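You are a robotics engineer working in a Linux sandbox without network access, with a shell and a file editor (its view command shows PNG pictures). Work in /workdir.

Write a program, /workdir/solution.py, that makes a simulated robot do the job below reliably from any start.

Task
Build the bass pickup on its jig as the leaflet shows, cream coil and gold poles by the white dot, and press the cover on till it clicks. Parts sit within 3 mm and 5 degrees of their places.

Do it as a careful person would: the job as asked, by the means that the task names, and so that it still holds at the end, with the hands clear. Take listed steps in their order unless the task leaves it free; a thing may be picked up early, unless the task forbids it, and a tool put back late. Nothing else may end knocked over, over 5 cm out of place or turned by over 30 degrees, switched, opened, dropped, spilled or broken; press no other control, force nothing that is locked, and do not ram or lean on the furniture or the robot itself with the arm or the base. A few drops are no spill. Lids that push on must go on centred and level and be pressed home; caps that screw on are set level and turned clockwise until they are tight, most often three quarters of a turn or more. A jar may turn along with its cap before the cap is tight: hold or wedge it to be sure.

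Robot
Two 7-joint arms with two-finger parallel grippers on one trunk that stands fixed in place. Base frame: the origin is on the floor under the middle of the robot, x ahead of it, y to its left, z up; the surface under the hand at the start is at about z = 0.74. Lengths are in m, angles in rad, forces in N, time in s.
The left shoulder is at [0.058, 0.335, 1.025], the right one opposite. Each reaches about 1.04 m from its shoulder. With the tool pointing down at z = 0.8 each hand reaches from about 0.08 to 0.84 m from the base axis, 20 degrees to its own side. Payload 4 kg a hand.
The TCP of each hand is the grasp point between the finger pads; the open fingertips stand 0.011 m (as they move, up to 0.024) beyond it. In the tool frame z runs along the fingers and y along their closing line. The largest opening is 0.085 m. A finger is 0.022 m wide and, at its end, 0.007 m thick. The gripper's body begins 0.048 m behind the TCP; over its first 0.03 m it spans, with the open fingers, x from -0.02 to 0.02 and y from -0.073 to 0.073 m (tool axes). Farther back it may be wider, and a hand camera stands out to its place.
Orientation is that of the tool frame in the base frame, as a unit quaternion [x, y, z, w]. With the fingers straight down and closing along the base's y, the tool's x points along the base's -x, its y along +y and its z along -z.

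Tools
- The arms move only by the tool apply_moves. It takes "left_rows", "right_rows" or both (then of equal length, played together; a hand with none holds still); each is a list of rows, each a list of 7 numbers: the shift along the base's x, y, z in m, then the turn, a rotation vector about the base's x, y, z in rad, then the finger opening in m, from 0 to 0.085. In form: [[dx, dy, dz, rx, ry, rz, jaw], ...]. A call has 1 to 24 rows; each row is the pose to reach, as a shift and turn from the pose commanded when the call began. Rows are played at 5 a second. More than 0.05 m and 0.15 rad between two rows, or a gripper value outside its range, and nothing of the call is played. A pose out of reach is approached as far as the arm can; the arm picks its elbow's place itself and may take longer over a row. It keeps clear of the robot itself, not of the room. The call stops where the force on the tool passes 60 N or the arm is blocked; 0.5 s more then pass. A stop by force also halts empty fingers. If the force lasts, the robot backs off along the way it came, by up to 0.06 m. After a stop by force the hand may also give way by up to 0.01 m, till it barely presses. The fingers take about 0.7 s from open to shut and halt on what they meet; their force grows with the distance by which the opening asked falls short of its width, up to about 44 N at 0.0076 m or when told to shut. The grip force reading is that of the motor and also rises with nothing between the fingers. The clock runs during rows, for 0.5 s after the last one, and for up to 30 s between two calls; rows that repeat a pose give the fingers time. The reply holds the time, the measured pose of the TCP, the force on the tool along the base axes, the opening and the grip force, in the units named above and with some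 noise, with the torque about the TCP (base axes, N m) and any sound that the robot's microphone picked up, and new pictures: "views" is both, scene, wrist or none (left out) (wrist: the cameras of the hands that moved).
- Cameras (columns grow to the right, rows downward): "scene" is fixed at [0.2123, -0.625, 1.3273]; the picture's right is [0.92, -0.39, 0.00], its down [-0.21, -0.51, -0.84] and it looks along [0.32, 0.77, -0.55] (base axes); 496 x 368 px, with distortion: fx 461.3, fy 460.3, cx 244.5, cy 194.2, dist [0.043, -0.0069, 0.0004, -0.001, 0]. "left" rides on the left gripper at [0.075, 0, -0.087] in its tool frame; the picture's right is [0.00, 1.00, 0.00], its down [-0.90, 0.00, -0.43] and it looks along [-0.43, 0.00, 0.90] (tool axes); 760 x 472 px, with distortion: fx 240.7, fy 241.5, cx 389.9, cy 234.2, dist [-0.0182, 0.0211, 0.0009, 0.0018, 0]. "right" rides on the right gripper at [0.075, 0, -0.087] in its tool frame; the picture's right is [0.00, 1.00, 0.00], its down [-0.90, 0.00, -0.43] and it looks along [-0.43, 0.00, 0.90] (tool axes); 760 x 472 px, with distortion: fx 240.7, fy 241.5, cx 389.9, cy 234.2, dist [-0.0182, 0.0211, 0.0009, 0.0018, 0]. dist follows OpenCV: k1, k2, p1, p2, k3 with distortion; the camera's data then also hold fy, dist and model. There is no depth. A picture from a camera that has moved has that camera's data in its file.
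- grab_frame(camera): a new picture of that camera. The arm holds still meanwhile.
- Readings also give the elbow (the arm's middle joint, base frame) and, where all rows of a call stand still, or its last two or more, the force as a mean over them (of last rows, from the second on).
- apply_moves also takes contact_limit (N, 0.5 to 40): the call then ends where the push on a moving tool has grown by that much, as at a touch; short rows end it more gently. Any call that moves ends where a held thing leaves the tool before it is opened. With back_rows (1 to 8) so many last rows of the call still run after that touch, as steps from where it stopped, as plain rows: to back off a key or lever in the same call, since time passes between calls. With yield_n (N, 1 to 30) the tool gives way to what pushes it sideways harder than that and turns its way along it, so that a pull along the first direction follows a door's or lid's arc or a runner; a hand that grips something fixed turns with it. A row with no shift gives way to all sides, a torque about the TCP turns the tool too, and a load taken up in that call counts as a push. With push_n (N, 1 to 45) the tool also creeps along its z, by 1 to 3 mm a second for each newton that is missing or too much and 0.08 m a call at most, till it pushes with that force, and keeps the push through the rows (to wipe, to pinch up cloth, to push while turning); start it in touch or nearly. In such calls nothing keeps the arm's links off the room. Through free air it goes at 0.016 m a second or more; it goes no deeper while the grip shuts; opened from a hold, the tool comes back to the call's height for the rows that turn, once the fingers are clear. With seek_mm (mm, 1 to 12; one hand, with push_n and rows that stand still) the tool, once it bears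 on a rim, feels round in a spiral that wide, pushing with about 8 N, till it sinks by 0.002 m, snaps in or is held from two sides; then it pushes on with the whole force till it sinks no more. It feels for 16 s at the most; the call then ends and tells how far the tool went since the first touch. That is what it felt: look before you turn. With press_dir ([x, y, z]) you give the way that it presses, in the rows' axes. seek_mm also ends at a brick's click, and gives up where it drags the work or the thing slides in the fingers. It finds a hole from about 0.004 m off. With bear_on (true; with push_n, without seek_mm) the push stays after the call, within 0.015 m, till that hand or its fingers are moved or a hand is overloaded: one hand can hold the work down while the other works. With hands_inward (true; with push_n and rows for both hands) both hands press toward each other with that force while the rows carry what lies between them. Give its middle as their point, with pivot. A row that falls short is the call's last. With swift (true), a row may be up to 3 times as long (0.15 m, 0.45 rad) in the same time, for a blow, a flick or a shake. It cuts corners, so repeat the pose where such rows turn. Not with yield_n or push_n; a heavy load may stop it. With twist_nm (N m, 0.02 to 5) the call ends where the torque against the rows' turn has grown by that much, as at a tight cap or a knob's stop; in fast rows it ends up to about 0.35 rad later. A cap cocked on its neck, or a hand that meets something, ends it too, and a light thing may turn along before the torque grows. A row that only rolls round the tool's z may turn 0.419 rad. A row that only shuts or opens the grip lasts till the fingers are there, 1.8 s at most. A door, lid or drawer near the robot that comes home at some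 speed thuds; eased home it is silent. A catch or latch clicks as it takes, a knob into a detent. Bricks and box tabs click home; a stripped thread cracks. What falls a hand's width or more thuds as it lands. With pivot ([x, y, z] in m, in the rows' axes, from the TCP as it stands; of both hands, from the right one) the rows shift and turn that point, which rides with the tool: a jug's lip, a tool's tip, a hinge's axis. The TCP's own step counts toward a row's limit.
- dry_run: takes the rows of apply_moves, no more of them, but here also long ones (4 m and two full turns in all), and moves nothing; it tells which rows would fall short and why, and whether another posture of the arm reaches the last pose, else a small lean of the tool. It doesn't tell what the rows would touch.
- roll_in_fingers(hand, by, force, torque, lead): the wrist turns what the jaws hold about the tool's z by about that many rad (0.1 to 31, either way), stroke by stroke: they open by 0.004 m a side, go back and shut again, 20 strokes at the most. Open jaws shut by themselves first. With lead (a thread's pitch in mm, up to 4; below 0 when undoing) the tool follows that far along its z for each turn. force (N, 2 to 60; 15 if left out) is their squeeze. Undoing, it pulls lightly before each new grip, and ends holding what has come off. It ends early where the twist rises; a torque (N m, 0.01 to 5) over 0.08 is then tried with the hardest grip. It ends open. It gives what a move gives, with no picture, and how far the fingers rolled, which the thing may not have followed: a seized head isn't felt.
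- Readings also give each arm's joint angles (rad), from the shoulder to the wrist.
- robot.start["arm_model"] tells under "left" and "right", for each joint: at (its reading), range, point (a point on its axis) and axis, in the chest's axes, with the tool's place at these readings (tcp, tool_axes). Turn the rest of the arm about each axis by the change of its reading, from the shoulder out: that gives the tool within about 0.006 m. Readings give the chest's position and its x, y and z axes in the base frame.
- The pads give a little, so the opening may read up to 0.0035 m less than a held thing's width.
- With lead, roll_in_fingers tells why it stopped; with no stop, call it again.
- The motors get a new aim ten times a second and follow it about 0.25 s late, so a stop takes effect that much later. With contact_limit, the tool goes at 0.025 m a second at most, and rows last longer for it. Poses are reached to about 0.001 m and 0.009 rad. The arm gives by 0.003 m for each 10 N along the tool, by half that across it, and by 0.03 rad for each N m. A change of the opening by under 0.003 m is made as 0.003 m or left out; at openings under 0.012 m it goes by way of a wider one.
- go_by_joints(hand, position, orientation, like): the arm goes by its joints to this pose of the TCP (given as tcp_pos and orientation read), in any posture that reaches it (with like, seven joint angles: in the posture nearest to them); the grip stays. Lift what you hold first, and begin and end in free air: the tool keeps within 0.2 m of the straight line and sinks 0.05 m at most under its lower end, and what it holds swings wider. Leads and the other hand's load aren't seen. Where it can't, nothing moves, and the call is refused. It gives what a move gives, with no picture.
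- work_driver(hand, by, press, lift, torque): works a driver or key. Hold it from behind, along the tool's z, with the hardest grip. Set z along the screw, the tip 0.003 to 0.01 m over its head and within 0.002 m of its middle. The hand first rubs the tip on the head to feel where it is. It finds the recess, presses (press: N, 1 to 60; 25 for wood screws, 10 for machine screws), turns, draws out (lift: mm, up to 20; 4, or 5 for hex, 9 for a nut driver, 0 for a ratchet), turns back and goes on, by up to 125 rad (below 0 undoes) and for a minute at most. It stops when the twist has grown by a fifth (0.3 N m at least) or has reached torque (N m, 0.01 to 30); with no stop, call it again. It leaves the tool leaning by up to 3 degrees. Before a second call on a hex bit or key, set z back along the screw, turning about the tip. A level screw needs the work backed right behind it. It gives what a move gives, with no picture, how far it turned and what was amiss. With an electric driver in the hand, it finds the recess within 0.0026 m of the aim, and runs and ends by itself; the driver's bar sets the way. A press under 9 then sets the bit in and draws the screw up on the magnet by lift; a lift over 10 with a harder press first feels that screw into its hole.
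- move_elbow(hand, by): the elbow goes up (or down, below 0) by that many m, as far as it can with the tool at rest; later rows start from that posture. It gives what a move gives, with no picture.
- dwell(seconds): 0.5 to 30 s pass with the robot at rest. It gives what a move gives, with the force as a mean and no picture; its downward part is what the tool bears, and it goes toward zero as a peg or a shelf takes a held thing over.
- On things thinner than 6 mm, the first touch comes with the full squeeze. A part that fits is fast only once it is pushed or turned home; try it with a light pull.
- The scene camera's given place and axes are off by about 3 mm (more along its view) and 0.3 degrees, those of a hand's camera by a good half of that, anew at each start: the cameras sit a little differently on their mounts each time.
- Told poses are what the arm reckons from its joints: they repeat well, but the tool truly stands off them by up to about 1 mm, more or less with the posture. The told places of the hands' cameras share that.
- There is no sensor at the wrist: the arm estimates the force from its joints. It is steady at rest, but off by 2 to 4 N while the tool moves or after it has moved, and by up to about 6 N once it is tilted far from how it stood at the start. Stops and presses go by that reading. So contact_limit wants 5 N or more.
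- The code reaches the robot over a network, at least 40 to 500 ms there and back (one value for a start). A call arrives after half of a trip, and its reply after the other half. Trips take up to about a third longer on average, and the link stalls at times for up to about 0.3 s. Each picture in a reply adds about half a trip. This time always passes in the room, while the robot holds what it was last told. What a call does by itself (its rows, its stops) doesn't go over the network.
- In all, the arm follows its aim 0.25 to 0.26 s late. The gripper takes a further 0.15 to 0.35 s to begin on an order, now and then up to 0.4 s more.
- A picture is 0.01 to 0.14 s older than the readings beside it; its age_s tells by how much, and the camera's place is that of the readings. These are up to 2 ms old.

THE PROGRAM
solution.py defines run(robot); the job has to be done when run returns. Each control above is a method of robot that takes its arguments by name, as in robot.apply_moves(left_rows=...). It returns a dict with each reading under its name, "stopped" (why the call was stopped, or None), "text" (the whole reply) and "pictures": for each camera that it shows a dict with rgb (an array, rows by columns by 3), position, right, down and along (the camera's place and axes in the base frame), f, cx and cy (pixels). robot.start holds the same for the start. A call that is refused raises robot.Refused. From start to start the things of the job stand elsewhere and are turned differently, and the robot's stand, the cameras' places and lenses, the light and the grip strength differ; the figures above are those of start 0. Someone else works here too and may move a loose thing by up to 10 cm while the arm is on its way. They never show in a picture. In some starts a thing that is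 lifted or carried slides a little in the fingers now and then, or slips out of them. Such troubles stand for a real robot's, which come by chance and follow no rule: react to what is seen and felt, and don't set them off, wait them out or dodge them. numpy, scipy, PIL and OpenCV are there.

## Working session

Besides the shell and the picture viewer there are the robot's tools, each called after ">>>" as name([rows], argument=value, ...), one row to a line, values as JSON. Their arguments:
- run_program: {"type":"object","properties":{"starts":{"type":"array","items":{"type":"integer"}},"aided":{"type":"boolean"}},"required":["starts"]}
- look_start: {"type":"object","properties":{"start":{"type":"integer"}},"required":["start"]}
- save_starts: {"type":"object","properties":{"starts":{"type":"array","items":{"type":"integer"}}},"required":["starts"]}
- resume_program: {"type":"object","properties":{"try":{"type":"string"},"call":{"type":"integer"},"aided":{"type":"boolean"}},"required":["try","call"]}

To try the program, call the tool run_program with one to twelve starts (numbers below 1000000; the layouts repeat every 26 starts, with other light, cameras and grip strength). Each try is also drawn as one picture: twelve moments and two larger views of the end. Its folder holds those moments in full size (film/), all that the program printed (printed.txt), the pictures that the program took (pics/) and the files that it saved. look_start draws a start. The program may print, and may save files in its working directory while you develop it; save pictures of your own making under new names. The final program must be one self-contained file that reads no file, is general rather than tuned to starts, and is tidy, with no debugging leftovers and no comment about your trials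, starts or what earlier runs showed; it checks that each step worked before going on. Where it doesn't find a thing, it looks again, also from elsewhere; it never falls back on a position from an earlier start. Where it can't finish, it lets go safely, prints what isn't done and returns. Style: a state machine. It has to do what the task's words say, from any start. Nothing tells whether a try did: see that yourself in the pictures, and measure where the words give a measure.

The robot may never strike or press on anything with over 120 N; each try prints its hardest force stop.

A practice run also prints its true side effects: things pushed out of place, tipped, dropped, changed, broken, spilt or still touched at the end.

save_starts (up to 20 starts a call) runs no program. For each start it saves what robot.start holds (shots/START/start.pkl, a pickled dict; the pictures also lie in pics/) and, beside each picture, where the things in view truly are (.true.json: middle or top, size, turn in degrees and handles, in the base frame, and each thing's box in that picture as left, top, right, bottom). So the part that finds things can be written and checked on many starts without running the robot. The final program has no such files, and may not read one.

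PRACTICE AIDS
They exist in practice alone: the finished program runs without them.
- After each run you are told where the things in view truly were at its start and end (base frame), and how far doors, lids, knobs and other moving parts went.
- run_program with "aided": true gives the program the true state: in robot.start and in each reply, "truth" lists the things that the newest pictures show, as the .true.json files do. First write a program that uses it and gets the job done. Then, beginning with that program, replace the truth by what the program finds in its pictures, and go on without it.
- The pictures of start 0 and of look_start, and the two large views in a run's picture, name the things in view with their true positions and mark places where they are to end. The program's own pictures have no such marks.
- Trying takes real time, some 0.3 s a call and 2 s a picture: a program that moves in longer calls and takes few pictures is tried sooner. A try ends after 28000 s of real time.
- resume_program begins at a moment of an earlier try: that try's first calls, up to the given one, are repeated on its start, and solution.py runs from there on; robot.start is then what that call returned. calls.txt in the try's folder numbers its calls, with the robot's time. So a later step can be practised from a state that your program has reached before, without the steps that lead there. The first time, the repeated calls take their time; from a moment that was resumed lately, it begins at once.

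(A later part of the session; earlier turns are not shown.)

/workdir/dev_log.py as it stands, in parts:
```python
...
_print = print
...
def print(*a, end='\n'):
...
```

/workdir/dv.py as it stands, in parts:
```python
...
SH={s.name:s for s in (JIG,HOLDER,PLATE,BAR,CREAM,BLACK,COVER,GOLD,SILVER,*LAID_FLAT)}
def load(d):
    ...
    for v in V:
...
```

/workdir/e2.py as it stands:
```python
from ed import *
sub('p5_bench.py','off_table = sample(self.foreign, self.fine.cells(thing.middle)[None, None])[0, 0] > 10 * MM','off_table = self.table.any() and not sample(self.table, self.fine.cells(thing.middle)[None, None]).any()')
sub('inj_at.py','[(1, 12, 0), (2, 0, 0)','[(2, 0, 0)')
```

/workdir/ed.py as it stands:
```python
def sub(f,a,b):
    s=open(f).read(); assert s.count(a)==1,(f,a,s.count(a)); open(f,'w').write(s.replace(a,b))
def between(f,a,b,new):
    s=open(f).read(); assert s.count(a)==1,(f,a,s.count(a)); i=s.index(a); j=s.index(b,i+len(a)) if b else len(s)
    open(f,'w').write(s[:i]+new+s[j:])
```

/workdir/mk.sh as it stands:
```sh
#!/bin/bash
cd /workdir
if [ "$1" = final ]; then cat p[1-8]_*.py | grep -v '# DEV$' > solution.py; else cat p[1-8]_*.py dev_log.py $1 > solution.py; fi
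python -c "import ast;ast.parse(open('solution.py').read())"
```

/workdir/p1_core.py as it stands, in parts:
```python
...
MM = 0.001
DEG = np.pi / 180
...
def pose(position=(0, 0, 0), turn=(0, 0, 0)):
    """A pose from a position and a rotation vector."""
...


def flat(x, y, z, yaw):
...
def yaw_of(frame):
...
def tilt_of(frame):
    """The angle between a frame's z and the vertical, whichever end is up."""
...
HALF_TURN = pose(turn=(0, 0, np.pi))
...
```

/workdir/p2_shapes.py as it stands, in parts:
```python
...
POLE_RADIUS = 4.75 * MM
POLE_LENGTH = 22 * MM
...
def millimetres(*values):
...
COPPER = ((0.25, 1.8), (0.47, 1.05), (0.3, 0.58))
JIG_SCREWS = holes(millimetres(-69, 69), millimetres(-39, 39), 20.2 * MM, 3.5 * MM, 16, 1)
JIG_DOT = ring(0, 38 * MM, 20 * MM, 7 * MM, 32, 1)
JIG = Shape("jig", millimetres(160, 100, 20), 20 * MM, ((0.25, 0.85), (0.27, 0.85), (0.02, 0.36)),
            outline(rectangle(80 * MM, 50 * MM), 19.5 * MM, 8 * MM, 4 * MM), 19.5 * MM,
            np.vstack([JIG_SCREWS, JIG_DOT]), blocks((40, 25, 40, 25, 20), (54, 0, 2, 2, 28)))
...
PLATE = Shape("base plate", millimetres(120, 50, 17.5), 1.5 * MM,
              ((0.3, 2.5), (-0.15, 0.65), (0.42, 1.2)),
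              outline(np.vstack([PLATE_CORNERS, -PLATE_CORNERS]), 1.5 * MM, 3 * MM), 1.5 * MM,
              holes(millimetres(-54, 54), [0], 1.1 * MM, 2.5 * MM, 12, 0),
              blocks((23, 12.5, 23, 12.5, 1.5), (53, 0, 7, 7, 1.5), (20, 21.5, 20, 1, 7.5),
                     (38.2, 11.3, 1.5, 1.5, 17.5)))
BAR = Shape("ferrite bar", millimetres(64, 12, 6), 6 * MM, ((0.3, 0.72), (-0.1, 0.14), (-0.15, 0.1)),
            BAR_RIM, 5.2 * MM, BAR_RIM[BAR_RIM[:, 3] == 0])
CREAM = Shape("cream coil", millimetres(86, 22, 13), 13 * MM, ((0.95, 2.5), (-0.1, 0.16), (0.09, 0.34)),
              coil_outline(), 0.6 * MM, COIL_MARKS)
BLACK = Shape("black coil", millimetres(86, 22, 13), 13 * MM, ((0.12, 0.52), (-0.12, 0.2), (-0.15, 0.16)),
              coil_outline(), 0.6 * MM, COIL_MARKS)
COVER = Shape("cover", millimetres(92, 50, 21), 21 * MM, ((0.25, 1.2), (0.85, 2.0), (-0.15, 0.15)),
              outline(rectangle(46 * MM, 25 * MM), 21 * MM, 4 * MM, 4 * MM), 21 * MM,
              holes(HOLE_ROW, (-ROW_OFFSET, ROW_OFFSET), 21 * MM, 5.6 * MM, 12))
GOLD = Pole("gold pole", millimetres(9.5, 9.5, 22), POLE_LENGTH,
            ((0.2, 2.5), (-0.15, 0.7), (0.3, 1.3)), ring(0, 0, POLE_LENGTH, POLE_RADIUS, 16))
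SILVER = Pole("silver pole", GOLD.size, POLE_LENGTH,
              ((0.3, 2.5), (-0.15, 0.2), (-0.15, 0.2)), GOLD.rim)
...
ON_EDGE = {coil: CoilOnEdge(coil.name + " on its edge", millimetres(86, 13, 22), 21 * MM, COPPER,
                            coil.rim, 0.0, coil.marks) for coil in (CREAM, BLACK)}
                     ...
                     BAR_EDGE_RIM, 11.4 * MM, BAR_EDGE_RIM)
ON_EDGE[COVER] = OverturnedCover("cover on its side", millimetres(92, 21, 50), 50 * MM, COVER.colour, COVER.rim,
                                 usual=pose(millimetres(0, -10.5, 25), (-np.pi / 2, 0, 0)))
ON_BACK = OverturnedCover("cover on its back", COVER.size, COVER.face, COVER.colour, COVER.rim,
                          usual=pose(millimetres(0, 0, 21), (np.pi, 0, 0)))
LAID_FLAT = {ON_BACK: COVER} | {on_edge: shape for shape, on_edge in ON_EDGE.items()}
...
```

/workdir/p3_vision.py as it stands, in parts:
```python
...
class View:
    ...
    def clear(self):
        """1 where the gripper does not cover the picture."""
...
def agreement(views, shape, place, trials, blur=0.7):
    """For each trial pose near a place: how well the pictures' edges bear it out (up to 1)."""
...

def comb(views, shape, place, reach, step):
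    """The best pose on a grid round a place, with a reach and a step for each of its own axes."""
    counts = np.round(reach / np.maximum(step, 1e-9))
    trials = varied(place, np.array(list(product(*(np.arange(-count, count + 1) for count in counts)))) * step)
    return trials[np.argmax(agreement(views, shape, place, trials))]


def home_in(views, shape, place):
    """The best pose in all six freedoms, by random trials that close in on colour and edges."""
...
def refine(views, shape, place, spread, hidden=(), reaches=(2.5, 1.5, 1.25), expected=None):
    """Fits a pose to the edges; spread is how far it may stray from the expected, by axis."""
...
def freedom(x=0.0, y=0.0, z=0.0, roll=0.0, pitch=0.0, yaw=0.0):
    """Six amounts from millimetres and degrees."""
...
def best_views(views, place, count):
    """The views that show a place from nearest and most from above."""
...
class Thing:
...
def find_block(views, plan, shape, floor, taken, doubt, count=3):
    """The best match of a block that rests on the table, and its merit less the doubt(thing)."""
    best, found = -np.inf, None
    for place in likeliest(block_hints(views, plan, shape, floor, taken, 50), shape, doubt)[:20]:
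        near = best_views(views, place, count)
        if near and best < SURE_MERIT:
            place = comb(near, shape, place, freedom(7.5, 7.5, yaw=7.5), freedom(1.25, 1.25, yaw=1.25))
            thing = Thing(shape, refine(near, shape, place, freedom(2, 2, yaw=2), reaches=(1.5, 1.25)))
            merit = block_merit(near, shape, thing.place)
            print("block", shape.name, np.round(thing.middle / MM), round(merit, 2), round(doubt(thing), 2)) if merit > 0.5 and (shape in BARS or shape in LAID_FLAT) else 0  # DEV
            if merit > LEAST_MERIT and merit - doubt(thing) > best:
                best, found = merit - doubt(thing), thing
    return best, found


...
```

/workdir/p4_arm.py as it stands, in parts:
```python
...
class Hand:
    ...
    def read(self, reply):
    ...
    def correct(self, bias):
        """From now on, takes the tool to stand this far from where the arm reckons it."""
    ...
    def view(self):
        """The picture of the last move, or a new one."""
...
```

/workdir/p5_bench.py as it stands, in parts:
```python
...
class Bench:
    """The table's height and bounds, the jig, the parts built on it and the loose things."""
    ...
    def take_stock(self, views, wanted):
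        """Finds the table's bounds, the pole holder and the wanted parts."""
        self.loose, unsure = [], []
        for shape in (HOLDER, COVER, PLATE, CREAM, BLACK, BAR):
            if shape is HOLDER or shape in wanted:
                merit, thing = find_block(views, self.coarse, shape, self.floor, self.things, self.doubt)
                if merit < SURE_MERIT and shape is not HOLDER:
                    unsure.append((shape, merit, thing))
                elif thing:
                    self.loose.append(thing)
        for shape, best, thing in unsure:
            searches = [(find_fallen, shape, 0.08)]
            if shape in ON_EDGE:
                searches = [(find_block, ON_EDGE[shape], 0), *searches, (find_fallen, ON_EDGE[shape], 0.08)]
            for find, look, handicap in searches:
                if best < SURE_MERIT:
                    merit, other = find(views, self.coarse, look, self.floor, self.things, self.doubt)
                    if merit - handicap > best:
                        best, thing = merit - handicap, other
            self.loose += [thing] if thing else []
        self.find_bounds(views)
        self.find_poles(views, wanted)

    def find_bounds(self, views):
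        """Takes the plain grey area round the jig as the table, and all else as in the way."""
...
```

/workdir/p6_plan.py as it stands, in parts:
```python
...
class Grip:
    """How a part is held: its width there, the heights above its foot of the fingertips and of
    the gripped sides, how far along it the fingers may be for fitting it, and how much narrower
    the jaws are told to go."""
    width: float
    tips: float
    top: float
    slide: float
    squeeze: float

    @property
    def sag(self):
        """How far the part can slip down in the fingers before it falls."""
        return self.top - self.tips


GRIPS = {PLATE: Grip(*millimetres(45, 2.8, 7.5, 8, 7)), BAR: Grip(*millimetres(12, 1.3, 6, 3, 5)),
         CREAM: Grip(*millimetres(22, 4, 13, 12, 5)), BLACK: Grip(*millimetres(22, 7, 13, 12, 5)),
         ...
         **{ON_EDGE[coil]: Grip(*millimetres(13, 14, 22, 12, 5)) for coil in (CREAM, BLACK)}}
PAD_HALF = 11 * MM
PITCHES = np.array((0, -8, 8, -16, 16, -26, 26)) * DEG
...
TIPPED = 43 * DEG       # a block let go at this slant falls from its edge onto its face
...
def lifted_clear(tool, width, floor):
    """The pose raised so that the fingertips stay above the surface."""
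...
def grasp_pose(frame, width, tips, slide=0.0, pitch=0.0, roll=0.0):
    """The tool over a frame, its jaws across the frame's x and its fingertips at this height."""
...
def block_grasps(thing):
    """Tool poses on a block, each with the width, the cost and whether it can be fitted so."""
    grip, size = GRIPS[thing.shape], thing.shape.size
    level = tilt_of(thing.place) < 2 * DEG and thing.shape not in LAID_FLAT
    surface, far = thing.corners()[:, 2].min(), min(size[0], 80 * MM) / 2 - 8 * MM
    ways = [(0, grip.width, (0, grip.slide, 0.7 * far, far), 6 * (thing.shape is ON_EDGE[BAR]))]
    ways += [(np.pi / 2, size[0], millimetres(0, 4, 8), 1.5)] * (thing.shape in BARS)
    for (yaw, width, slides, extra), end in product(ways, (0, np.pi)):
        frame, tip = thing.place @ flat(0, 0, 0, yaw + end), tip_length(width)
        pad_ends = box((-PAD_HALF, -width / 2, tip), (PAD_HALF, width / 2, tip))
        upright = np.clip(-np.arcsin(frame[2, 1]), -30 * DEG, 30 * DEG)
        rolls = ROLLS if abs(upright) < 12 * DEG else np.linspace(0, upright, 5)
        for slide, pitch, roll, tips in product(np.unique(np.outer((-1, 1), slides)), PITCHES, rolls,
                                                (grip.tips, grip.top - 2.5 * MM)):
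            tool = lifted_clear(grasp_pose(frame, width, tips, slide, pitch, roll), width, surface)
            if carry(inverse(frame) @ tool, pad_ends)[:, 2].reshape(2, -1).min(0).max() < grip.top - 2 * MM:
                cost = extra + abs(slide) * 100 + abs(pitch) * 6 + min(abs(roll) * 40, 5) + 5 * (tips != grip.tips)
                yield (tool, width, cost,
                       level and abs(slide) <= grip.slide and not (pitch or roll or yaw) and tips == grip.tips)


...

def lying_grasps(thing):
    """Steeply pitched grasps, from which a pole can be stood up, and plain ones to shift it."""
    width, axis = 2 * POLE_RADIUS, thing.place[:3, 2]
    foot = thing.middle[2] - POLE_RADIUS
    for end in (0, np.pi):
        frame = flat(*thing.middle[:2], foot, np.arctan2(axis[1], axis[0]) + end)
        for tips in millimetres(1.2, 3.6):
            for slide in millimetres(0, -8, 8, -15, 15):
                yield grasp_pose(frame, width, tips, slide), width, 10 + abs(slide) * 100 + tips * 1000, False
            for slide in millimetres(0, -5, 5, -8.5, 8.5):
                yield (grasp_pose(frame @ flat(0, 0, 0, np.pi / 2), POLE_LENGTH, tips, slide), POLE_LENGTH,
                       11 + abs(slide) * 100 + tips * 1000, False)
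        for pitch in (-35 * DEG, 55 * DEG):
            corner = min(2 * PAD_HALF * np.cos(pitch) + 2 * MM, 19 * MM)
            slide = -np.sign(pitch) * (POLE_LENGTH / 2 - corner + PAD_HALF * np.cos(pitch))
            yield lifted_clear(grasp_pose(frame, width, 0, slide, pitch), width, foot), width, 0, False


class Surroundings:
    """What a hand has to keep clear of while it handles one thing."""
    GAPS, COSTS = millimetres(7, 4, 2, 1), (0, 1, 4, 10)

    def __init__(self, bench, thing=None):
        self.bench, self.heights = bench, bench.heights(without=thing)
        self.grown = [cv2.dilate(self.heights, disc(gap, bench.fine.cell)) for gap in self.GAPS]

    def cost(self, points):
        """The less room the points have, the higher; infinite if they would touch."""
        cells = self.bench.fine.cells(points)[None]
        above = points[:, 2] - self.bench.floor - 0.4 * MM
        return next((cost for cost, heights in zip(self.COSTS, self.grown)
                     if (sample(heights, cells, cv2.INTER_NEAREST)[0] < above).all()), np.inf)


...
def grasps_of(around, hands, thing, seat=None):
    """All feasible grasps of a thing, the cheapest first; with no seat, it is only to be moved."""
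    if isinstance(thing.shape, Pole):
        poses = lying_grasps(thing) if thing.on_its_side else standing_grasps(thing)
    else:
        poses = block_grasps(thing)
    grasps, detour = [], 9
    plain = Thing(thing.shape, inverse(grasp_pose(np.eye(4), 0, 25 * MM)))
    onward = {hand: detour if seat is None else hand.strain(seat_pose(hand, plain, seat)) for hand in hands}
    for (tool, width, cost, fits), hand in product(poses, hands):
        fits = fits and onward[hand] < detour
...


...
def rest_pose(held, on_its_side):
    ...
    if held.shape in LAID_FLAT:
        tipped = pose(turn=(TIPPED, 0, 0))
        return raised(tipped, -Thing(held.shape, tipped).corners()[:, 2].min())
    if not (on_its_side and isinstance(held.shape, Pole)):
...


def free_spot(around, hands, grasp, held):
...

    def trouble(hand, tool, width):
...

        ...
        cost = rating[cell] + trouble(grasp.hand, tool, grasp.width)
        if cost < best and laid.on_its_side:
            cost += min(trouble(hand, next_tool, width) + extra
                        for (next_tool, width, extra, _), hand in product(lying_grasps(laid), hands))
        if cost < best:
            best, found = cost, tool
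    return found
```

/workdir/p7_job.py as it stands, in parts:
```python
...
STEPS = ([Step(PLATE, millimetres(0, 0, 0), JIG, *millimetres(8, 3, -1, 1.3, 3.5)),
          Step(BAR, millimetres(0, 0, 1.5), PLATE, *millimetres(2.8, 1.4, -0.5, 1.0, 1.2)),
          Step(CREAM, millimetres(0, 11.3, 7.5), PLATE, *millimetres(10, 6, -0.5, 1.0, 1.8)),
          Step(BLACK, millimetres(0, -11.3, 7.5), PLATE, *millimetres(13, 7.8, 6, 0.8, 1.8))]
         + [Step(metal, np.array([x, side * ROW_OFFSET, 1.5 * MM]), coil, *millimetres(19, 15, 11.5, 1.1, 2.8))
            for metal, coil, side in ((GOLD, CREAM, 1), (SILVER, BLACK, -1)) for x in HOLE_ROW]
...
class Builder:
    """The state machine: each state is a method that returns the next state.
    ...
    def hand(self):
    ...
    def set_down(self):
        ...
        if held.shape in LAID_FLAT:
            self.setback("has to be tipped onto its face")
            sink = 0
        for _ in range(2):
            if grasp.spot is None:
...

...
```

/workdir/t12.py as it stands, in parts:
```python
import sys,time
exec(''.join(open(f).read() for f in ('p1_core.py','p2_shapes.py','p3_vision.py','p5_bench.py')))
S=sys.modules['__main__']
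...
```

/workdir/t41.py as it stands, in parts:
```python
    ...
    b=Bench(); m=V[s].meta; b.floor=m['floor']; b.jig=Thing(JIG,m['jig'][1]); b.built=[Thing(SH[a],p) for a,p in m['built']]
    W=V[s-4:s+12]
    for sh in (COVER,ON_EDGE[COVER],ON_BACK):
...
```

View /workdir/v/a.png

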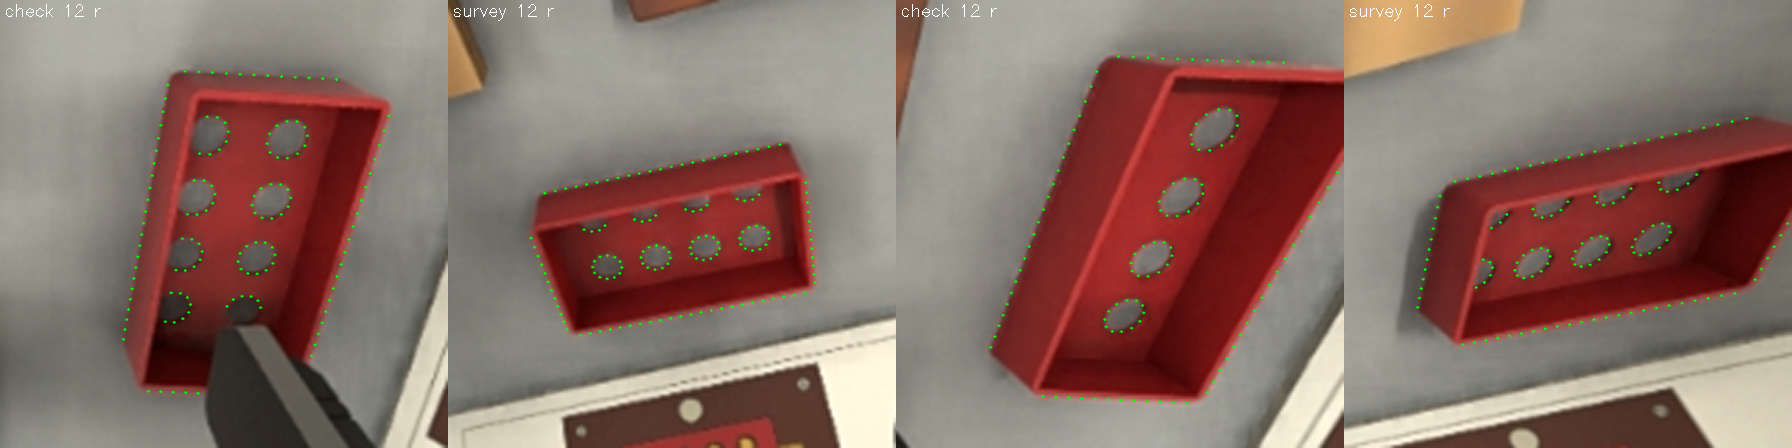

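```bash
cd /workdir; python - <<'E'
from ed import *
sub('p2_shapes.py','''COVER.size, COVER.face, COVER.colour, COVER.rim,
''','''COVER.size, 10 * MM, DEEP_RED, COVER.rim,
''')
sub('p2_shapes.py','''millimetres(92, 21, 50), 50 * MM, COVER.colour,''','''millimetres(92, 21, 50), 50 * MM, DEEP_RED,''')
sub('p2_shapes.py','''JIG_SCREWS = ''','''DEEP_RED = ((0.1, 1.2), (0.85, 3.0), (-0.25, 0.2))
JIG_SCREWS = ''')
E
sed -i "s/W=V\[s-4:s+12\]/W=[v for v in V[s-4:s+12] if v.tag!='inspect']/" t41.py; python t41.py
```

```text
034_start1070 cover [(0.37, [752, -100]), (0.3, [890, -124]), (0.29, [930, 92])]
     [([751, -101], 87, 0.21, 0.2), ([751, -101], -93, 0.21, 0.2)]
     [([888, -120], 144, 0.11, 0.1), ([888, -120], -36, 0.11, 0.1)]
034_start1070 cover on its side [(0.32, [758, -92]), (0.27, [842, -106]), (0.26, [880, 92]), (0.24, [840, -86])]
     [([754, -100], 87, 0.35, 0.31), ([760, -100], -90, 0.4, 0.26)]
     [([845, -109], 98, 0.13, 0.14), ([844, -110], -82, 0.21, 0.19)]
034_start1070 cover on its back [(0.46, [780, -106]), (0.39, [776, -80]), (0.32, [950, 90]), (0.29, [890, -130])]
     [([773, -101], 77, 0.32, 0.35), ([773, -101], -103, 0.32, 0.35)]
     [([769, -82], 175, 0.22, 0.22), ([769, -82], -5, 0.22, 0.22)]
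034_start1075 cover [(0.56, [748, -54]), (0.31, [892, -106]), (0.29, [920, 108])]
     [([756, -55], 83, 0.16, 0.14), ([756, -55], -97, 0.16, 0.14)]
     [([885, -102], 150, 0.15, 0.11), ([885, -102], -30, 0.15, 0.11)]
034_start1075 cover on its side [(0.6, [742, -52]), (0.26, [844, -94]), (0.25, [838, -74]), (0.24, [854, -120])]
     [([743, -54], 86, 0.83, 0.82), ([743, -54], -94, 0.77, 0.68)]
     [([845, -94], 97, 0.17, 0.14), ([844, -94], -83, 0.18, 0.16)]
034_start1075 cover on its back [(0.56, [754, -54]), (0.31, [940, 108]), (0.31, [890, -112])]
     [([757, -54], 87, 0.19, 0.2), ([757, -54], -93, 0.19, 0.2)]
     [([946, 102], 81, 0.14, 0.14), ([946, 102], -99, 0.14, 0.14)]
032_start1061 cover [(0.67, [706, -28]), (0.31, [834, -74]), (0.27, [866, 154]), (0.18, [862, 120])]
     [([707, -28], 78, 0.96, 0.94), ([707, -28], -102, 0.96, 0.94)]
     [([831, -77], 97, 0.16, 0.13), ([831, -77], -83, 0.16, 0.13)]
032_start1061 cover on its side [(0.32, [790, -68]), (0.3, [688, -12]), (0.3, [826, 140]), (0.29, [704, -28])]
     [([798, -62], 92, 0.22, 0.2), ([799, -63], -89, 0.26, 0.28)]
     [([694, -21], 77, 0.28, 0.28), ([694, -21], -103, 0.39, 0.31)]
032_start1061 cover on its back [(0.55, [710, -30]), (0.27, [856, -80]), (0.25, [880, 158])]
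     [([707, -27], 78, 0.42, 0.49), ([707, -27], -102, 0.42, 0.49)]
     [([851, -78], 166, 0.14, 0.09), ([851, -78], -14, 0.14, 0.09)]
```

```bash
cd /workdir; python - <<'E'
from ed import *
sub('p2_shapes.py','''COVER.size, 10 * MM, DEEP_RED, COVER.rim,
''','''COVER.size, 15 * MM, DEEP_RED, COVER.rim,
''')
sub('p3_vision.py','''def comb(views, shape, place, reach, step):''','''def comb(views, shape, place, reach, step, blur=0.7):''')
sub('p3_vision.py','''    return trials[np.argmax(agreement(views, shape, place, trials))]


def home_in''','''    return trials[np.argmax(agreement(views, shape, place, trials, blur))]


def home_in''')
sub('p3_vision.py','''            place = comb(near, shape, place, freedom(7.5, 7.5, yaw=7.5), freedom(1.25, 1.25, yaw=1.25))
            thing = Thing(shape, refine(near, shape, place, freedom(2, 2, yaw=2), reaches=(1.5, 1.25)))
''','''            if isinstance(shape, OverturnedCover):
                place = comb(near, shape, place, freedom(20, 20, yaw=15), freedom(2.5, 2.5, yaw=3), blur=1.4)
            place = comb(near, shape, place, freedom(7.5, 7.5, yaw=7.5), freedom(1.25, 1.25, yaw=1.25))
            thing = Thing(shape, refine(near, shape, place, freedom(2, 2, yaw=2), reaches=(1.5, 1.25)))
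''')
sub('p5_bench.py','''            searches = [(find_fallen, shape, 0.08)]
            if shape in ON_EDGE:
                searches = [(find_block, ON_EDGE[shape], 0), *searches, (find_fallen, ON_EDGE[shape], 0.08)]
            for find, look, handicap in searches:
''','''            overturned = [other for other, usual in LAID_FLAT.items() if usual is shape]
            for find, look, handicap in ([(find_block, look, 0) for look in overturned]
                                         + [(find_fallen, look, 0.08) for look in [shape] + overturned]):
''')
sub('p5_bench.py','''            self.loose += [thing] if thing else []
''','''            if thing and thing.shape is ON_EDGE[COVER]:
                thing.place = max(thing.place, thing.place @ HALF_TURN,
                                  key=partial(support, best_views(views, thing.place, 10), thing.shape))
            self.loose += [thing] if thing else []
''')
E
cat > t41.py <<'E'
from dv import *
for d in sys.argv[1:]:
    V=load(d); last={w.hand.name:w.hand for w in V}
    for v in V: v.hand=last[v.hand.name]
    n=len(V)
    for e in (n,n-16,n-32):
        b=Bench(); m=V[e-1].meta; b.floor=m['floor']; b.jig=Thing(JIG,m['jig'][1]); b.built=[Thing(SH[a],p) for a,p in m['built']]
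        W=V[e-12:e] if e!=n else V[e-16:e]
        b.loose=[]; b.find_bounds(V[:12]); t=time.time()
        b.take_stock(W,[COVER])
        print(d,e,[(t.shape.name,np.round(t.middle*1e3).tolist(),round(yaw_of(t.place)/DEG),round(tilt_of(t.place)/DEG)) for t in b.loose],round(time.time()-t))
        for v in W: v.grains.clear()
    del V,W
E
python t41.py 034_start1070 034_start1075 032_start1061
```

```text
block cover on its back [ 769. -102.  750.] 0.91 0.0
034_start1070 435 [('pole holder', [623.0, -180.0, 747.0], 0, 0), ('cover on its back', [769.0, -102.0, 750.0], 88, 0)] 6
block cover on its back [ 769. -101.  750.] 0.88 0.0
034_start1070 419 [('pole holder', [623.0, -180.0, 747.0], 0, 0), ('cover on its back', [769.0, -101.0, 750.0], 87, 0)] 4
block cover on its back [ 768. -102.  750.] 0.91 0.0
034_start1070 403 [('pole holder', [623.0, -180.0, 747.0], 0, 0), ('cover on its back', [768.0, -102.0, 750.0], 87, 0)] 4
block cover on its side [743. -53. 764.] 0.78 0.0
034_start1075 406 [('pole holder', [622.0, -178.0, 747.0], 0, 0), ('cover on its side', [743.0, -53.0, 764.0], 87, 0)] 6
block cover on its side [744. -53. 764.] 0.8 0.0
034_start1075 390 [('pole holder', [622.0, -179.0, 747.0], 0, 0), ('cover on its side', [744.0, -53.0, 764.0], 87, 0)] 6
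block cover on its side [743. -53. 764.] 0.81 0.0
034_start1075 374 [('pole holder', [623.0, -178.0, 747.0], 0, 0), ('cover on its side', [743.0, -53.0, 764.0], 87, 0)] 5
block cover on its side [495.  86. 765.] 0.86 0.0
032_start1061 365 [('pole holder', [573.0, -130.0, 747.0], 0, 0), ('cover on its side', [495.0, 86.0, 765.0], 57, 0)] 7
block cover on its side [495.  86. 765.] 0.81 0.0
032_start1061 349 [('pole holder', [573.0, -130.0, 747.0], 0, 0), ('cover on its side', [495.0, 86.0, 765.0], 57, 0)] 6
block cover on its side [495.  86. 765.] 0.84 0.0
032_start1061 333 [('pole holder', [573.0, -130.0, 747.0], 0, 0), ('cover on its side', [495.0, 86.0, 765.0], 57, 0)] 6
```

```bash
cd /workdir; python - <<'E'
from ed import *
sub('p6_plan.py','''    """How a part is held: its width there, the heights above its foot of the fingertips and of
    the gripped sides, how far along it the fingers may be for fitting it, and how much narrower
    the jaws are told to go."""
    width: float
    tips: float
    top: float
    slide: float
    squeeze: float
''','''    """How a part is held across its width. The heights are those above its foot."""
    width: float
    tips: float             # the height of the fingertips
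    top: float              # the height of the gripped sides
    slide: float            # how far along it the fingers may be for fitting it
    squeeze: float          # how much narrower the jaws are told to go
    cost: float = 0.0       # above 0 where another way to take it is better
''')
between('p6_plan.py','GRIPS = {','PAD_HALF','''SHIFT_COST = 10.0       # of a grasp that only moves a thing, where another would also right it
GRIPS = {PLATE: Grip(*millimetres(45, 2.8, 7.5, 8, 7)), BAR: Grip(*millimetres(12, 1.3, 6, 3, 5)),
         CREAM: Grip(*millimetres(22, 4, 13, 12, 5)), BLACK: Grip(*millimetres(22, 7, 13, 12, 5)),
         GOLD: Grip(*millimetres(9.5, 9, 22, 0, 7)), SILVER: Grip(*millimetres(9.5, 9, 22, 0, 7)),
         COVER: Grip(*millimetres(50, 8, 21, 8, 5)), ON_BACK: Grip(*millimetres(50, 8, 21, 8, 5), SHIFT_COST),
         ON_EDGE[COVER]: Grip(*millimetres(21, 38, 50, 8, 5)), ON_EDGE[BAR]: Grip(*millimetres(6, 2, 12, 3, 5), 6),
         **{ON_EDGE[coil]: Grip(*millimetres(13, 14, 22, 12, 5)) for coil in (CREAM, BLACK)}}
''')
sub('p6_plan.py','''onto its face
''','''onto its face
TURNED_OVER = 117 * DEG  # a cover turned this far off its back, end over end, falls onto its open side
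''')
sub('p6_plan.py','''far), 6 * (thing.shape is ON_EDGE[BAR]))]''','''far), grip.cost)]''')
between('p6_plan.py','def lying_grasps(thing):','class Surroundings:','''def lying_frames(pole):
    """The level frames under a lying pole's middle, with x along it."""
    heading = np.arctan2(pole.place[1, 2], pole.place[0, 2])
    return [flat(*pole.middle - (0, 0, POLE_RADIUS), heading + end) for end in (0, np.pi)]


def lying_grasps(thing):
    """Grasps of a lying pole from above, across it or by its ends."""
    ways = ((0, 2 * POLE_RADIUS, millimetres(0, -8, 8, -15, 15), SHIFT_COST),
            (np.pi / 2, POLE_LENGTH, millimetres(0, -5, 5, -8.5, 8.5), SHIFT_COST + 1))
    for frame, tips, (yaw, width, slides, cost) in product(lying_frames(thing), millimetres(1.2, 3.6), ways):
        for slide in slides:
            yield (grasp_pose(frame @ flat(0, 0, 0, yaw), width, tips, slide), width,
                   cost + abs(slide) * 100 + tips * 1000, False)


def righting_grasps(thing):
    """Steeply pitched grasps, from which a lying pole is stood up or a cover is turned off its back."""
    width = GRIPS[thing.shape].width
    if isinstance(thing.shape, Pole) and thing.on_its_side:
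        for frame, pitch in product(lying_frames(thing), (-35 * DEG, 55 * DEG)):
            corner = min(2 * PAD_HALF * np.cos(pitch) + 2 * MM, 19 * MM)
            slide = -np.sign(pitch) * (POLE_LENGTH / 2 - corner + PAD_HALF * np.cos(pitch))
            yield lifted_clear(grasp_pose(frame, width, 0, slide, pitch), width, frame[2, 3]), width, 0, False
    elif thing.shape is ON_BACK and not thing.on_its_side:
        for frame in (thing.place, thing.place @ HALF_TURN):
            yield grasp_pose(frame, width, 11 * MM, 25 * MM, 55 * DEG), width, 0, False


''')
sub('p6_plan.py','''in product(poses, hands):''','''in product(chain(poses, righting_grasps(thing)), hands):''')
sub('p6_plan.py','''        tipped = pose(turn=(TIPPED, 0, 0))
''','''        end_over_end = (0, TURNED_OVER * round(held.place[2, 0]), 0)
        tipped = pose(turn=end_over_end if held.shape is ON_BACK else (TIPPED, 0, 0))
''')
sub('p6_plan.py','''        if cost < best and laid.on_its_side:
            cost += min(trouble(hand, next_tool, width) + extra
                        for (next_tool, width, extra, _), hand in product(lying_grasps(laid), hands))
''','''        if cost < best:
            onward = [trouble(hand, tool, width) for (tool, width, *_), hand in product(righting_grasps(laid), hands)]
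            cost += min(SHIFT_COST, min(onward, default=0))
''')
sub('p7_job.py','has to be tipped onto its face','has to be turned the right way up')
E
cat > mkhar.py <<'E'
# harness that resumes RUN after the first survey at or past STEP (nth)
import sys,pickle,re,glob,numpy as np
d=glob.glob(f'/workdir/runs/{sys.argv[1]}*')[0]; step=int(sys.argv[2]); nth=int(sys.argv[3]) if len(sys.argv)>3 else 0
L=pickle.load(open(d+'/views.pkl','rb'))
E=[i for i in range(1,len(L)) if L[i]['tag']=='survey' and L[i]['step']==step and L[i]['time']==L[i-1]['time'] and L[i]['hand']!=L[i-1]['hand']]
i=E[5+6*nth]; m=L[i]
bias={h:[float(x) for x in re.search(h+r' bias \[(.*?)\]',open(d+'/log.txt').read()).group(1).split()] for h in('left','right')}
mounts={l['hand']:l['mount'].tolist() for l in L[:i+1]}
open('/workdir/har_x.py','a' if len(sys.argv)>4 else 'w').write(('' if len(sys.argv)>4 else '''
_H = {}
def run(robot):
    b = Builder(robot)
    h = _H[min(_H, key=lambda t: abs(t - robot.start['time']))]
    for hand in b.hands:
        hand.mount = np.array(h['mounts'][hand.name]); hand.correct(millimetres(*h['bias'][hand.name]))
    b.bench.floor = h['floor']
    b.bench.jig = Thing(JIG, np.array(h['jig']))
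    b.bench.built = [Thing(s.shape, np.array(p)) for s, p in zip(STEPS, h['built'])]
    b.prepare = b.survey
    global TIME_ALLOWED
    TIME_ALLOWED = robot.start['time'] + 330
    b.run()
    _print(''.join(l[:150] for l in _lines)[-1800:])
_lg = Builder.let_go
def _l(self, margin):
    righting = self.held.shape in LAID_FLAT
    if righting: self.hand.view()
    _lg(self, margin)
    if righting: self.hand.view()
Builder.let_go = _l
''')+f"_H[{m['time']}] = {dict(mounts=mounts,bias=bias,floor=float(m['floor']),jig=m['jig'][1].tolist(),built=[p.tolist() for _,p in m['built']])}\n")
print(m['time'],[l[:80] for l in open(d+'/calls.txt') if re.search(r'\b'+re.escape(f"{m['time']:.1f}")[:-2],l)][:4])
E
head -c 600 runs/034_start1070/calls.txt; python mkhar.py 034_start1070 12; python mkhar.py 034_start1075 12 0 a; python mkhar.py 032_start1061 12 1 a; python mkhar.py 034_start1080 11 0 a; ./mk.sh har_x.py
```

```text
1 2.0 s apply_moves
2 3.7 s apply_moves
3 5.3 s apply_moves
4 7.9 s apply_moves
5 10.3 s apply_moves
6 12.0 s apply_moves
7 16.4 s apply_moves
8 20.8 s apply_moves
9 24.7 s apply_moves
10 25.5 s apply_moves
11 28.4 s apply_moves
12 31.4 s apply_moves
13 34.9 s apply_moves
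14 38.3 s apply_moves
15 42.6 s apply_moves
16 47.2 s apply_moves
17 51.3 s apply_moves
18 52.0 s apply_moves
19 55.0 s apply_moves
20 58.0 s apply_moves
21 61.5 s apply_moves
22 64.9 s apply_moves
23 75.5 s dry_run
24 78.9 s apply_moves
25 80.1 s apply_moves
26 82.5 s apply_moves
27 84.1 s apply_moves
28 85.9 s apply_moves
2Traceback (most recent call last):
  File "/workdir/mkhar.py", line 32, in <module>
    print(m['time'],[l[:80] for l in open(d+'/calls.txt') if re.search(r'\b'+re.escape(f"{m['time']:.1f}")[:-2],l)][:4])
                                                             ~~~~~~~~~^^^^^^^^^^^^^^^^^^^^^^^^^^^^^^^^^^^^^^^^^^^^
    return _compile(pattern, flags).search(string)
           ~~~~~~~~^^^^^^^^^^^^^^^^
    p = _compiler.compile(pattern, flags)
    p = _parser.parse(p, flags)
    p = _parse_sub(source, state, flags & SRE_FLAG_VERBOSE, 0)
    itemsappend(_parse(source, state, verbose, nested + 1,
                ~~~~~~^^^^^^^^^^^^^^^^^^^^^^^^^^^^^^^^^^^^
                       not nested and not items))
                       ^^^^^^^^^^^^^^^^^^^^^^^^^
    sourceget()
    ~~~~~~~~~^^
    self.__next()
    ~~~~~~~~~~~^^
    raise error("bad escape (end of pattern)",
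                self.string, len(self.string) - 1) from None
re.PatternError: bad escape (end of pattern) at position 5
Traceback (most recent call last):
  File "/workdir/mkhar.py", line 32, in <module>
    print(m['time'],[l[:80] for l in open(d+'/calls.txt') if re.search(r'\b'+re.escape(f"{m['time']:.1f}")[:-2],l)][:4])
                                                             ~~~~~~~~~^^^^^^^^^^^^^^^^^^^^^^^^^^^^^^^^^^^^^^^^^^^^
re.PatternError: bad escape (end of pattern) at position 6
Traceback (most recent call last):
  File "/workdir/mkhar.py", line 32, in <module>
    print(m['time'],[l[:80] for l in open(d+'/calls.txt') if re.search(r'\b'+re.escape(f"{m['time']:.1f}")[:-2],l)][:4])
                                                             ~~~~~~~~~^^^^^^^^^^^^^^^^^^^^^^^^^^^^^^^^^^^^^^^^^^^^
re.PatternError: bad escape (end of pattern) at position 5
Traceback (most recent call last):
  File "/workdir/mkhar.py", line 32, in <module>
    print(m['time'],[l[:80] for l in open(d+'/calls.txt') if re.search(r'\b'+re.escape(f"{m['time']:.1f}")[:-2],l)][:4])
                                                             ~~~~~~~~~^^^^^^^^^^^^^^^^^^^^^^^^^^^^^^^^^^^^^^^^^^^^
re.PatternError: bad escape (end of pattern) at position 5
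```

```bash
cd /workdir; sed -i '$d' mkhar.py; cat >> mkhar.py <<'E'
print(d.split('/')[-1],m['time'],[l.strip() for l in open(d+'/calls.txt') if abs(float(l.split()[1])-m['time'])<0.3])
E
python mkhar.py 034_start1070 12; python mkhar.py 034_start1075 12 0 a; python mkhar.py 032_start1061 12 1 a; python mkhar.py 034_start1080 11 0 a; ./mk.sh har_x.py
```

```text
034_start1070 979.3 ['424 979.3 s apply_moves']
034_start1075 1058.3 ['383 1058.3 s apply_moves']
032_start1061 952.0 ['412 952.0 s apply_moves']
034_start1080 850.2 ['351 850.2 s apply_moves']
```

>>> resume_program(try="034_start1070", call=424, aided=true)

```text
start 1070: the program ran to its end; ended at 1085 s after 48 calls; force stops 0; side effects: none; picture: runs/036_start1070/film.png
truly, at the start (base frame, m): brass base plate middle [0.496, -0.06, 0.749], turned 121.0 degrees; ferrite bar middle [0.481, 0.087, 0.743], turned -112.0 degrees; cream coil middle [0.74, 0.147, 0.746], turned -119.0 degrees; black coil middle [0.804, 0.218, 0.746], turned 96.0 degrees; gold pole piece middle [0.409, -0.125, 0.751], turned -169.0 degrees; gold pole piece middle [0.745, -0.105, 0.751], turned 65.0 degrees; gold pole piece middle [0.72, -0.029, 0.751], turned 139.0 degrees; gold pole piece middle [0.724, 0.012, 0.751], turned 176.0 degrees; silver pole piece middle [0.774, -0.021, 0.751], turned 171.0 degrees; silver pole piece middle [0.627, -0.102, 0.751], turned -23.0 degrees; silver pole piece middle [0.574, 0.101, 0.751], turned 28.0 degrees; silver pole piece middle [0.467, -0.156, 0.751], turned 27.0 degrees; pickup cover middle [0.763, -0.186, 0.751], turned 44.0 degrees; pole holder middle [0.623, -0.18, 0.747], turned 0.0 degrees; switch tip middle [0.571, -0.549, 0.806],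 turned -90.0 degrees; knurled nut middle [0.571, -0.549, 0.791], turned -90.0 degrees
truly, at the end (base frame, m): brass base plate middle [0.638, -0.014, 0.769], turned 90.0 degrees; cream coil middle [0.627, -0.015, 0.774], turned -90.0 degrees; black coil middle [0.65, -0.014, 0.774], turned 90.0 degrees; pickup cover middle [0.638, -0.014, 0.773], turned -90.0 degrees; new panel middle [0.579, -0.605, 0.784], turned -82.0 degrees; black knob middle [0.587, -0.658, 0.805], turned -90.0 degrees; knurled nut middle [0.587, -0.658, 0.791], turned -90.0 degrees; guitar body middle [0.673, -0.518, 0.774], turned -90.0 degrees; pole holder middle [0.623, -0.18, 0.747], turned 0.0 degrees
block cover on its back [ 769. -102.  750.] 0.9 0.0
  stock pol[623,-180,747] cov[769,-102,750]
== [12] v12 t=990.0 cover on its back [ 769. -102.  750.] right twist 88 lean [ 3. 55.] open 64 fits False cost 11.0 [463.  13. 818.]
inspect [-0.4  0.2  0. ] 0.87
pick short 0.4 width 0.05
cover: has to be turned the right way up
set down short 0.7
  stock pol[623,-180,747] cov[461,13,750]
== [12] v27 t=1035.7 cover [461.  13. 750.] right twist 70 lean [-0.  0.] open 64 fits True cost 0.7 
inspect [ 0.3 -0.1 -0. ] 0.97
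pick short 0.3 width 0.05
free [-0.2  0.1  0.3] -0.2 0.87 held [-0.4  0.2  0. ] [-0. -0.  0.] 0.88
insert (0, 0) 1.6 [0.5 0. ]
seated [-0.1 -0.4  1.8] [-0.  -0.   0.1] 0.91
   ! press right True ['heard: snap']
press 15 0.8061 ['snap']
   ! press right False ['stopped in row 1 (right hand): the held thing left the tool; the commanded pose is now the measured one']
seated [-0.1  0.1  0.8] [-0.2  0.   0. ] 0.89
The pickup is built and its cover has clicked home.
```

>>> resume_program(try="034_start1075", call=383, aided=true)

```text
start 1075: the program ran to its end; ended at 1204 s after 56 calls; force stops 0; side effects: none; picture: runs/037_start1075/film.png
truly, at the start (base frame, m): brass base plate middle [0.636, 0.218, 0.749], turned -76.0 degrees; ferrite bar middle [0.433, 0.192, 0.743], turned -72.0 degrees; cream coil middle [0.772, 0.203, 0.746], turned 157.0 degrees; black coil middle [0.753, 0.057, 0.746], turned 147.0 degrees; gold pole piece middle [0.637, -0.245, 0.751], turned 7.0 degrees; gold pole piece middle [0.538, 0.072, 0.751], turned -15.0 degrees; gold pole piece middle [0.517, -0.211, 0.751], turned 140.0 degrees; gold pole piece middle [0.529, -0.254, 0.751], turned 151.0 degrees; silver pole piece middle [0.537, -0.057, 0.751], turned -110.0 degrees; silver pole piece middle [0.556, 0.028, 0.751], turned 81.0 degrees; silver pole piece middle [0.535, -0.107, 0.751], turned 3.0 degrees; silver pole piece middle [0.552, 0.126, 0.751], turned 159.0 degrees; pickup cover middle [0.764, -0.211, 0.751], turned -174.0 degrees; pole holder middle [0.623, -0.18, 0.747], turned 0.0 degrees; switch tip middle [0.571, -0.549, 0.806], turned -90.0 degrees; knurled nut middle [0.571, -0.549, 0.791], turned -90.0 degrees
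truly, at the end (base frame, m): brass base plate middle [0.638, -0.015, 0.769], turned -90.0 degrees; cream coil middle [0.626, -0.015, 0.774], turned 90.0 degrees; black coil middle [0.649, -0.015, 0.774], turned 90.0 degrees; silver pole piece middle [0.649, 0.014, 0.773], turned 67.0 degrees; pickup cover middle [0.638, -0.015, 0.773], turned -90.0 degrees; new panel middle [0.579, -0.605, 0.784], turned -82.0 degrees; black knob middle [0.587, -0.658, 0.805], turned -90.0 degrees; knurled nut middle [0.587, -0.658, 0.791], turned -90.0 degrees; guitar body middle [0.673, -0.518, 0.774], turned -90.0 degrees; pole holder middle [0.623, -0.18, 0.747], turned 0.0 degrees
block cover on its side [742. -53. 764.] 0.88 0.0
  stock pol[622,-179,747] cov[742,-53,764]
== [12] v12 t=1075.3 cover on its side [742. -53. 764.] right twist 109 lean [ 1. 16.] open 35 fits False cost 12.3 [501. -49. 791.]
inspect [ 0.7  2.  -0. ] 0.96
pick short -0.6 width 0.0213
cover: has to be turned the right way up
set down short 0.1
  stock pol[622,-179,747] cov[502,-34,750]
== [12] v27 t=1130.5 cover [502. -34. 750.] right twist 199 lean [-0. -0.] open 64 fits True cost 0.8 
inspect [-0.1  0.1  0. ] 0.97
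pick short -0.4 width 0.0502
free [-0.2  0.3  0. ] -0.3 0.82 held [-0.3  0.4 -0. ] [-0.  -0.   0.1] 0.83
insert (0, 0) 18.9 [0.6 0.3]
insert (0, 0) 19.2 [0.6 0.2]
insert (0, 1) 5.5 [-0.2 -0.1]
seated [-0.   0.5  1.7] [-0.  -0.2  0.1] 0.9
press 15 0.806 []
   ! press right True ['heard: snap']
press 25 0.8055 ['snap']
   ! press right False []
   ! press right False ['stopped in row 1 (right hand): the held thing left the tool; the commanded pose is now the measured one']
seated [ 0.  -0.1  0.9] [-0.5 -0.2  0.2] 0.89
The pickup is built and its cover has clicked home.
```

```bash
cd /workdir; ls runs | tail -4; mkdir -p bak/037; cp p?_*.py bak/037/; python - <<'E'
import pickle
L=pickle.load(open('/workdir/runs/034_start1080/views.pkl','rb'))
print([(i,[a for a,_ in l['loose']]) for i,l in enumerate(L) if l['step']==11 and l['tag']=='survey' and any('silver' in a for a,_ in l['loose'])][:60:16])
E
grep -n "def drags_of" -A 32 p6_plan.py
```

```text
035_start105
035_start112
036_start1070
037_start1075
[(212, ['pole holder', 'cover', 'silver pole']), (228, ['pole holder', 'cover', 'silver pole']), (244, ['pole holder', 'cover', 'silver pole']), (260, ['pole holder', 'cover', 'silver pole'])]
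202:def drags_of(around, hands, thing):
203-    """All feasible ways to slide a flat block to where the fingers get round it, the cheapest first."""
204-    if isinstance(thing.shape, Pole) or thing.shape in LAID_FLAT or tilt_of(thing.place) > 5 * DEG:
205-        return []
206-    bench, grip, drags = around.bench, GRIPS[thing.shape], []
207-    rim, rise = carry(thing.place, thing.shape.rim[:, :3]), thing.place[2, 3] - bench.floor
208-    room = inland((around.heights < rise + 3 * MM) & (bench.table > 0), bench.fine.cell)
209-    next_grips = [(extra, carry(grasp_pose(thing.place, grip.width, tips), hand_points(grip.width + margin, grip.width)))
210-                  for extra, tips, margin in ((0, grip.tips, 14 * MM), (5, grip.top - 2.5 * MM, 7 * MM))]
211-    for heading, length in product(np.arange(12) * 30 * DEG, millimetres(8, 12, 18, 28, 40)):
212-        shift = length * np.array([np.cos(heading), np.sin(heading), 0])
213-        way = np.linspace(0, 1, 6)[:, None, None] * shift
214-        gaps = sample(room, bench.fine.cells(rim + way))
215-        bearing = sample(around.heights, bench.fine.cells(thing.middle + way * (1 + 2 * MM / length)))
216-        if bearing.min() < rise - 4 * MM or (gaps[1:] == 0).sum(1).max() > (gaps[0] == 0).sum():
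217-            continue
218-        cost = (min(extra + around.cost(points + shift) for extra, points in next_grips)
219-                + 100 * (length - gaps[-1].mean() + gaps[0].mean()))
220-        for hand, yaw, slide in product(hands, np.arange(4) * np.pi / 2, millimetres(0, -7, 7)):
221-            tool = grasp_pose(thing.place @ flat(0, 0, 0, yaw), 0, thing.shape.face, slide)
222-            total = cost + abs(slide) * 100 + hand.strain(tool) + max(
223-                around.cost(carry(end, hand_points(0, 0))) for end in (tool, shifted(tool, shift)))
224-            if total < np.inf:
225-                drags.append(Grasp(hand, thing, tool, 0, 0, False, total, shifted(tool, shift)))
226-    return sorted(drags, key=lambda drag: drag.cost)
227-
228-
229-def rest_pose(held, on_its_side):
230-    """How a held thing is to be let go at the origin so that it comes to rest the right way up."""
231-    if held.shape in LAID_FLAT:
232-        end_over_end = (0, TURNED_OVER * round(held.place[2, 0]), 0)
233-        tipped = pose(turn=end_over_end if held.shape is ON_BACK else (TIPPED, 0, 0))
234-        return raised(tipped, -Thing(held.shape, tipped).corners()[:, 2].min())
```

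>>> resume_program(try="032_start1061", call=412, aided=true)

```text
start 1061: the program ran to its end; ended at 1296 s after 197 calls; force stops 0; side effects: none; picture: runs/038_start1061/film.png
truly, at the start (base frame, m): brass base plate middle [0.584, 0.312, 0.749], turned 71.0 degrees; cream coil middle [0.58, 0.205, 0.746], turned 20.0 degrees; black coil middle [0.714, 0.076, 0.746], turned 3.0 degrees; gold pole piece middle [0.509, -0.206, 0.751], turned 161.0 degrees; gold pole piece middle [0.68, -0.168, 0.751], turned 94.0 degrees; gold pole piece middle [0.747, -0.146, 0.751], turned 173.0 degrees; gold pole piece middle [0.47, 0.063, 0.751], turned 150.0 degrees; silver pole piece middle [0.608, 0.152, 0.751], turned -88.0 degrees; silver pole piece middle [0.418, 0.009, 0.751], turned 177.0 degrees; silver pole piece middle [0.693, -0.127, 0.751], turned 50.0 degrees; silver pole piece middle [0.655, 0.142, 0.751], turned 81.0 degrees; pickup cover middle [0.702, -0.018, 0.751], turned 66.0 degrees; pole holder middle [0.573, -0.13, 0.747], turned 0.0 degrees; switch tip middle [0.521, -0.499, 0.806], turned -90.0 degrees
truly, at the end (base frame, m): brass base plate middle [0.544, 0.057, 0.769], turned 36.0 degrees; cream coil middle [0.538, 0.067, 0.774], turned -143.0 degrees; black coil middle [0.551, 0.048, 0.774], turned -144.0 degrees; gold pole piece middle [0.515, 0.05, 0.773], turned -169.0 degrees; gold pole piece middle [0.53, 0.061, 0.773], turned 27.0 degrees; silver pole piece middle [0.544, 0.042, 0.773], turned -157.0 degrees; silver pole piece middle [0.528, 0.031, 0.773], turned 142.0 degrees; pickup cover middle [0.596, 0.036, 0.781], turned 92.0 degrees; switch tip middle [0.521, -0.499, 0.806], turned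 -90.0 degrees; knurled nut middle [0.521, -0.499, 0.791], turned -90.0 degrees; new panel middle [0.529, -0.555, 0.784], turned -82.0 degrees; black knob middle [0.537, -0.608, 0.805], turned -90.0 degrees; guitar body middle [0.623, -0.468, 0.774], turned -90.0 degrees; cracked panel middle [0.578, -0.727, 0.754], turned 0.0 degrees; panel rest middle [0.578, -0.727, 0.745], turned 0.0 degrees; pole holder middle [0.573, -0.13, 0.747], turned 0.0 degrees
ft twist 143 lean [-0.  0.] open 64 fits True cost 0.4 
inspect [-0.5  0.4 -0. ] 0.95
pick short -0.4 width 0.05
free [ 0.4 -0.   0.2] 0.0 0.87 held [ 0.6 -0.1  0. ] [ 0. -0.  0.] 0.87
insert (0, 0) 22.5 [ 1.  -0.8]
insert (0, 0) 22.6 [ 0.5 -0.4]
insert (0, 1) 22.6 [ 0.6 -0. ]
insert (0, -1) 18.2 [ 0.6 -0.4]
insert (1, 0) 20.8 [ 1.2 -0.2]
insert (-1, 0) 20.5 [ 0.8 -0.7]
insert (1.2, 1.2) 20.7 [ 1.  -0.5]
insert (-1.2, -1.2) 17.8 [ 0.3 -0.2]
insert (1.2, -1.2) 17.8 [ 0.4 -0.2]
insert (-1.2, 1.2) 20.5 [0.6 0.1]
cover: does not go in
set down short 0.7
== [12] v32 t=1176.2 cover [441.  -9. 750.] left twist 117 lean [0. 0.] open 64 fits True cost 0.4 
inspect [ 0.1  0.  -0. ] 0.95
pick short -0.1 width 0.05
free [ 0.1 -0.   0. ] 0.0 0.87 held [ 0.1 -0.   0. ] [ 0.   0.  -0.2] 0.87
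insert (0, 0) 23.0 [ 0.8 -0.7]
insert (0, 0) 22.8 [ 0.5 -0.4]
insert (0, 1) 22.7 [ 1.  -0.3]
insert (0, -1) 20.9 [ 0.8 -0.6]
insert (1, 0) 22.2 [ 0.1 -0.1]
insert (-1, 0) 22.0 [ 0.7 -0.9]
insert (1.2, 1.2) 22.0 [ 0.5 -0.7]
insert (-1.2, -1.2) 22.5 [0.3 0. ]
insert (1.2, -1.2) 21.6 [ 0.7 -0.7]
insert (-1.2, 1.2) 24.6 [ 0.6 -0.4]
cover: does not go in
set down short 5.8
== [12] v34 t=1234.2 cover [446.  31. 750.] left twist 113 lean [0. 0.] open 64 fits True cost 0.3 
inspect [ 0.2 -1.  -0. ] 0.95
pick short 0.1 width 0.05
free [0.2 0.1 0.3] 0.1 0.87 held [ 0.4 -0.   0. ] [ 0. -0. -0.] 0.88
insert (0, 0) 22.6 [ 0.3 -0.5]
insert (0, 0) 19.8 [0.8 0.2]
insert (0, 1) 20.9 [0.3 0.1]
insert (0, -1) 17.7 [ 0.4 -0.2]
insert (1, 0) 20.3 [ 0.  -0.5]
insert (-1, 0) 20.0 [0.9 0.1]
insert (1.2, 1.2) 20.5 [ 1.4 -0.4]
insert (-1.2, -1.2) 17.5 [ 0.3 -0.3]
insert (1.2, -1.2) 17.5 [ 0.3 -0.1]
insert (-1.2, 1.2) 20.0 [0.5 0. ]
cover: does not go in
Stopped (it takes too long). Not done: cover, pressing the cover home
```

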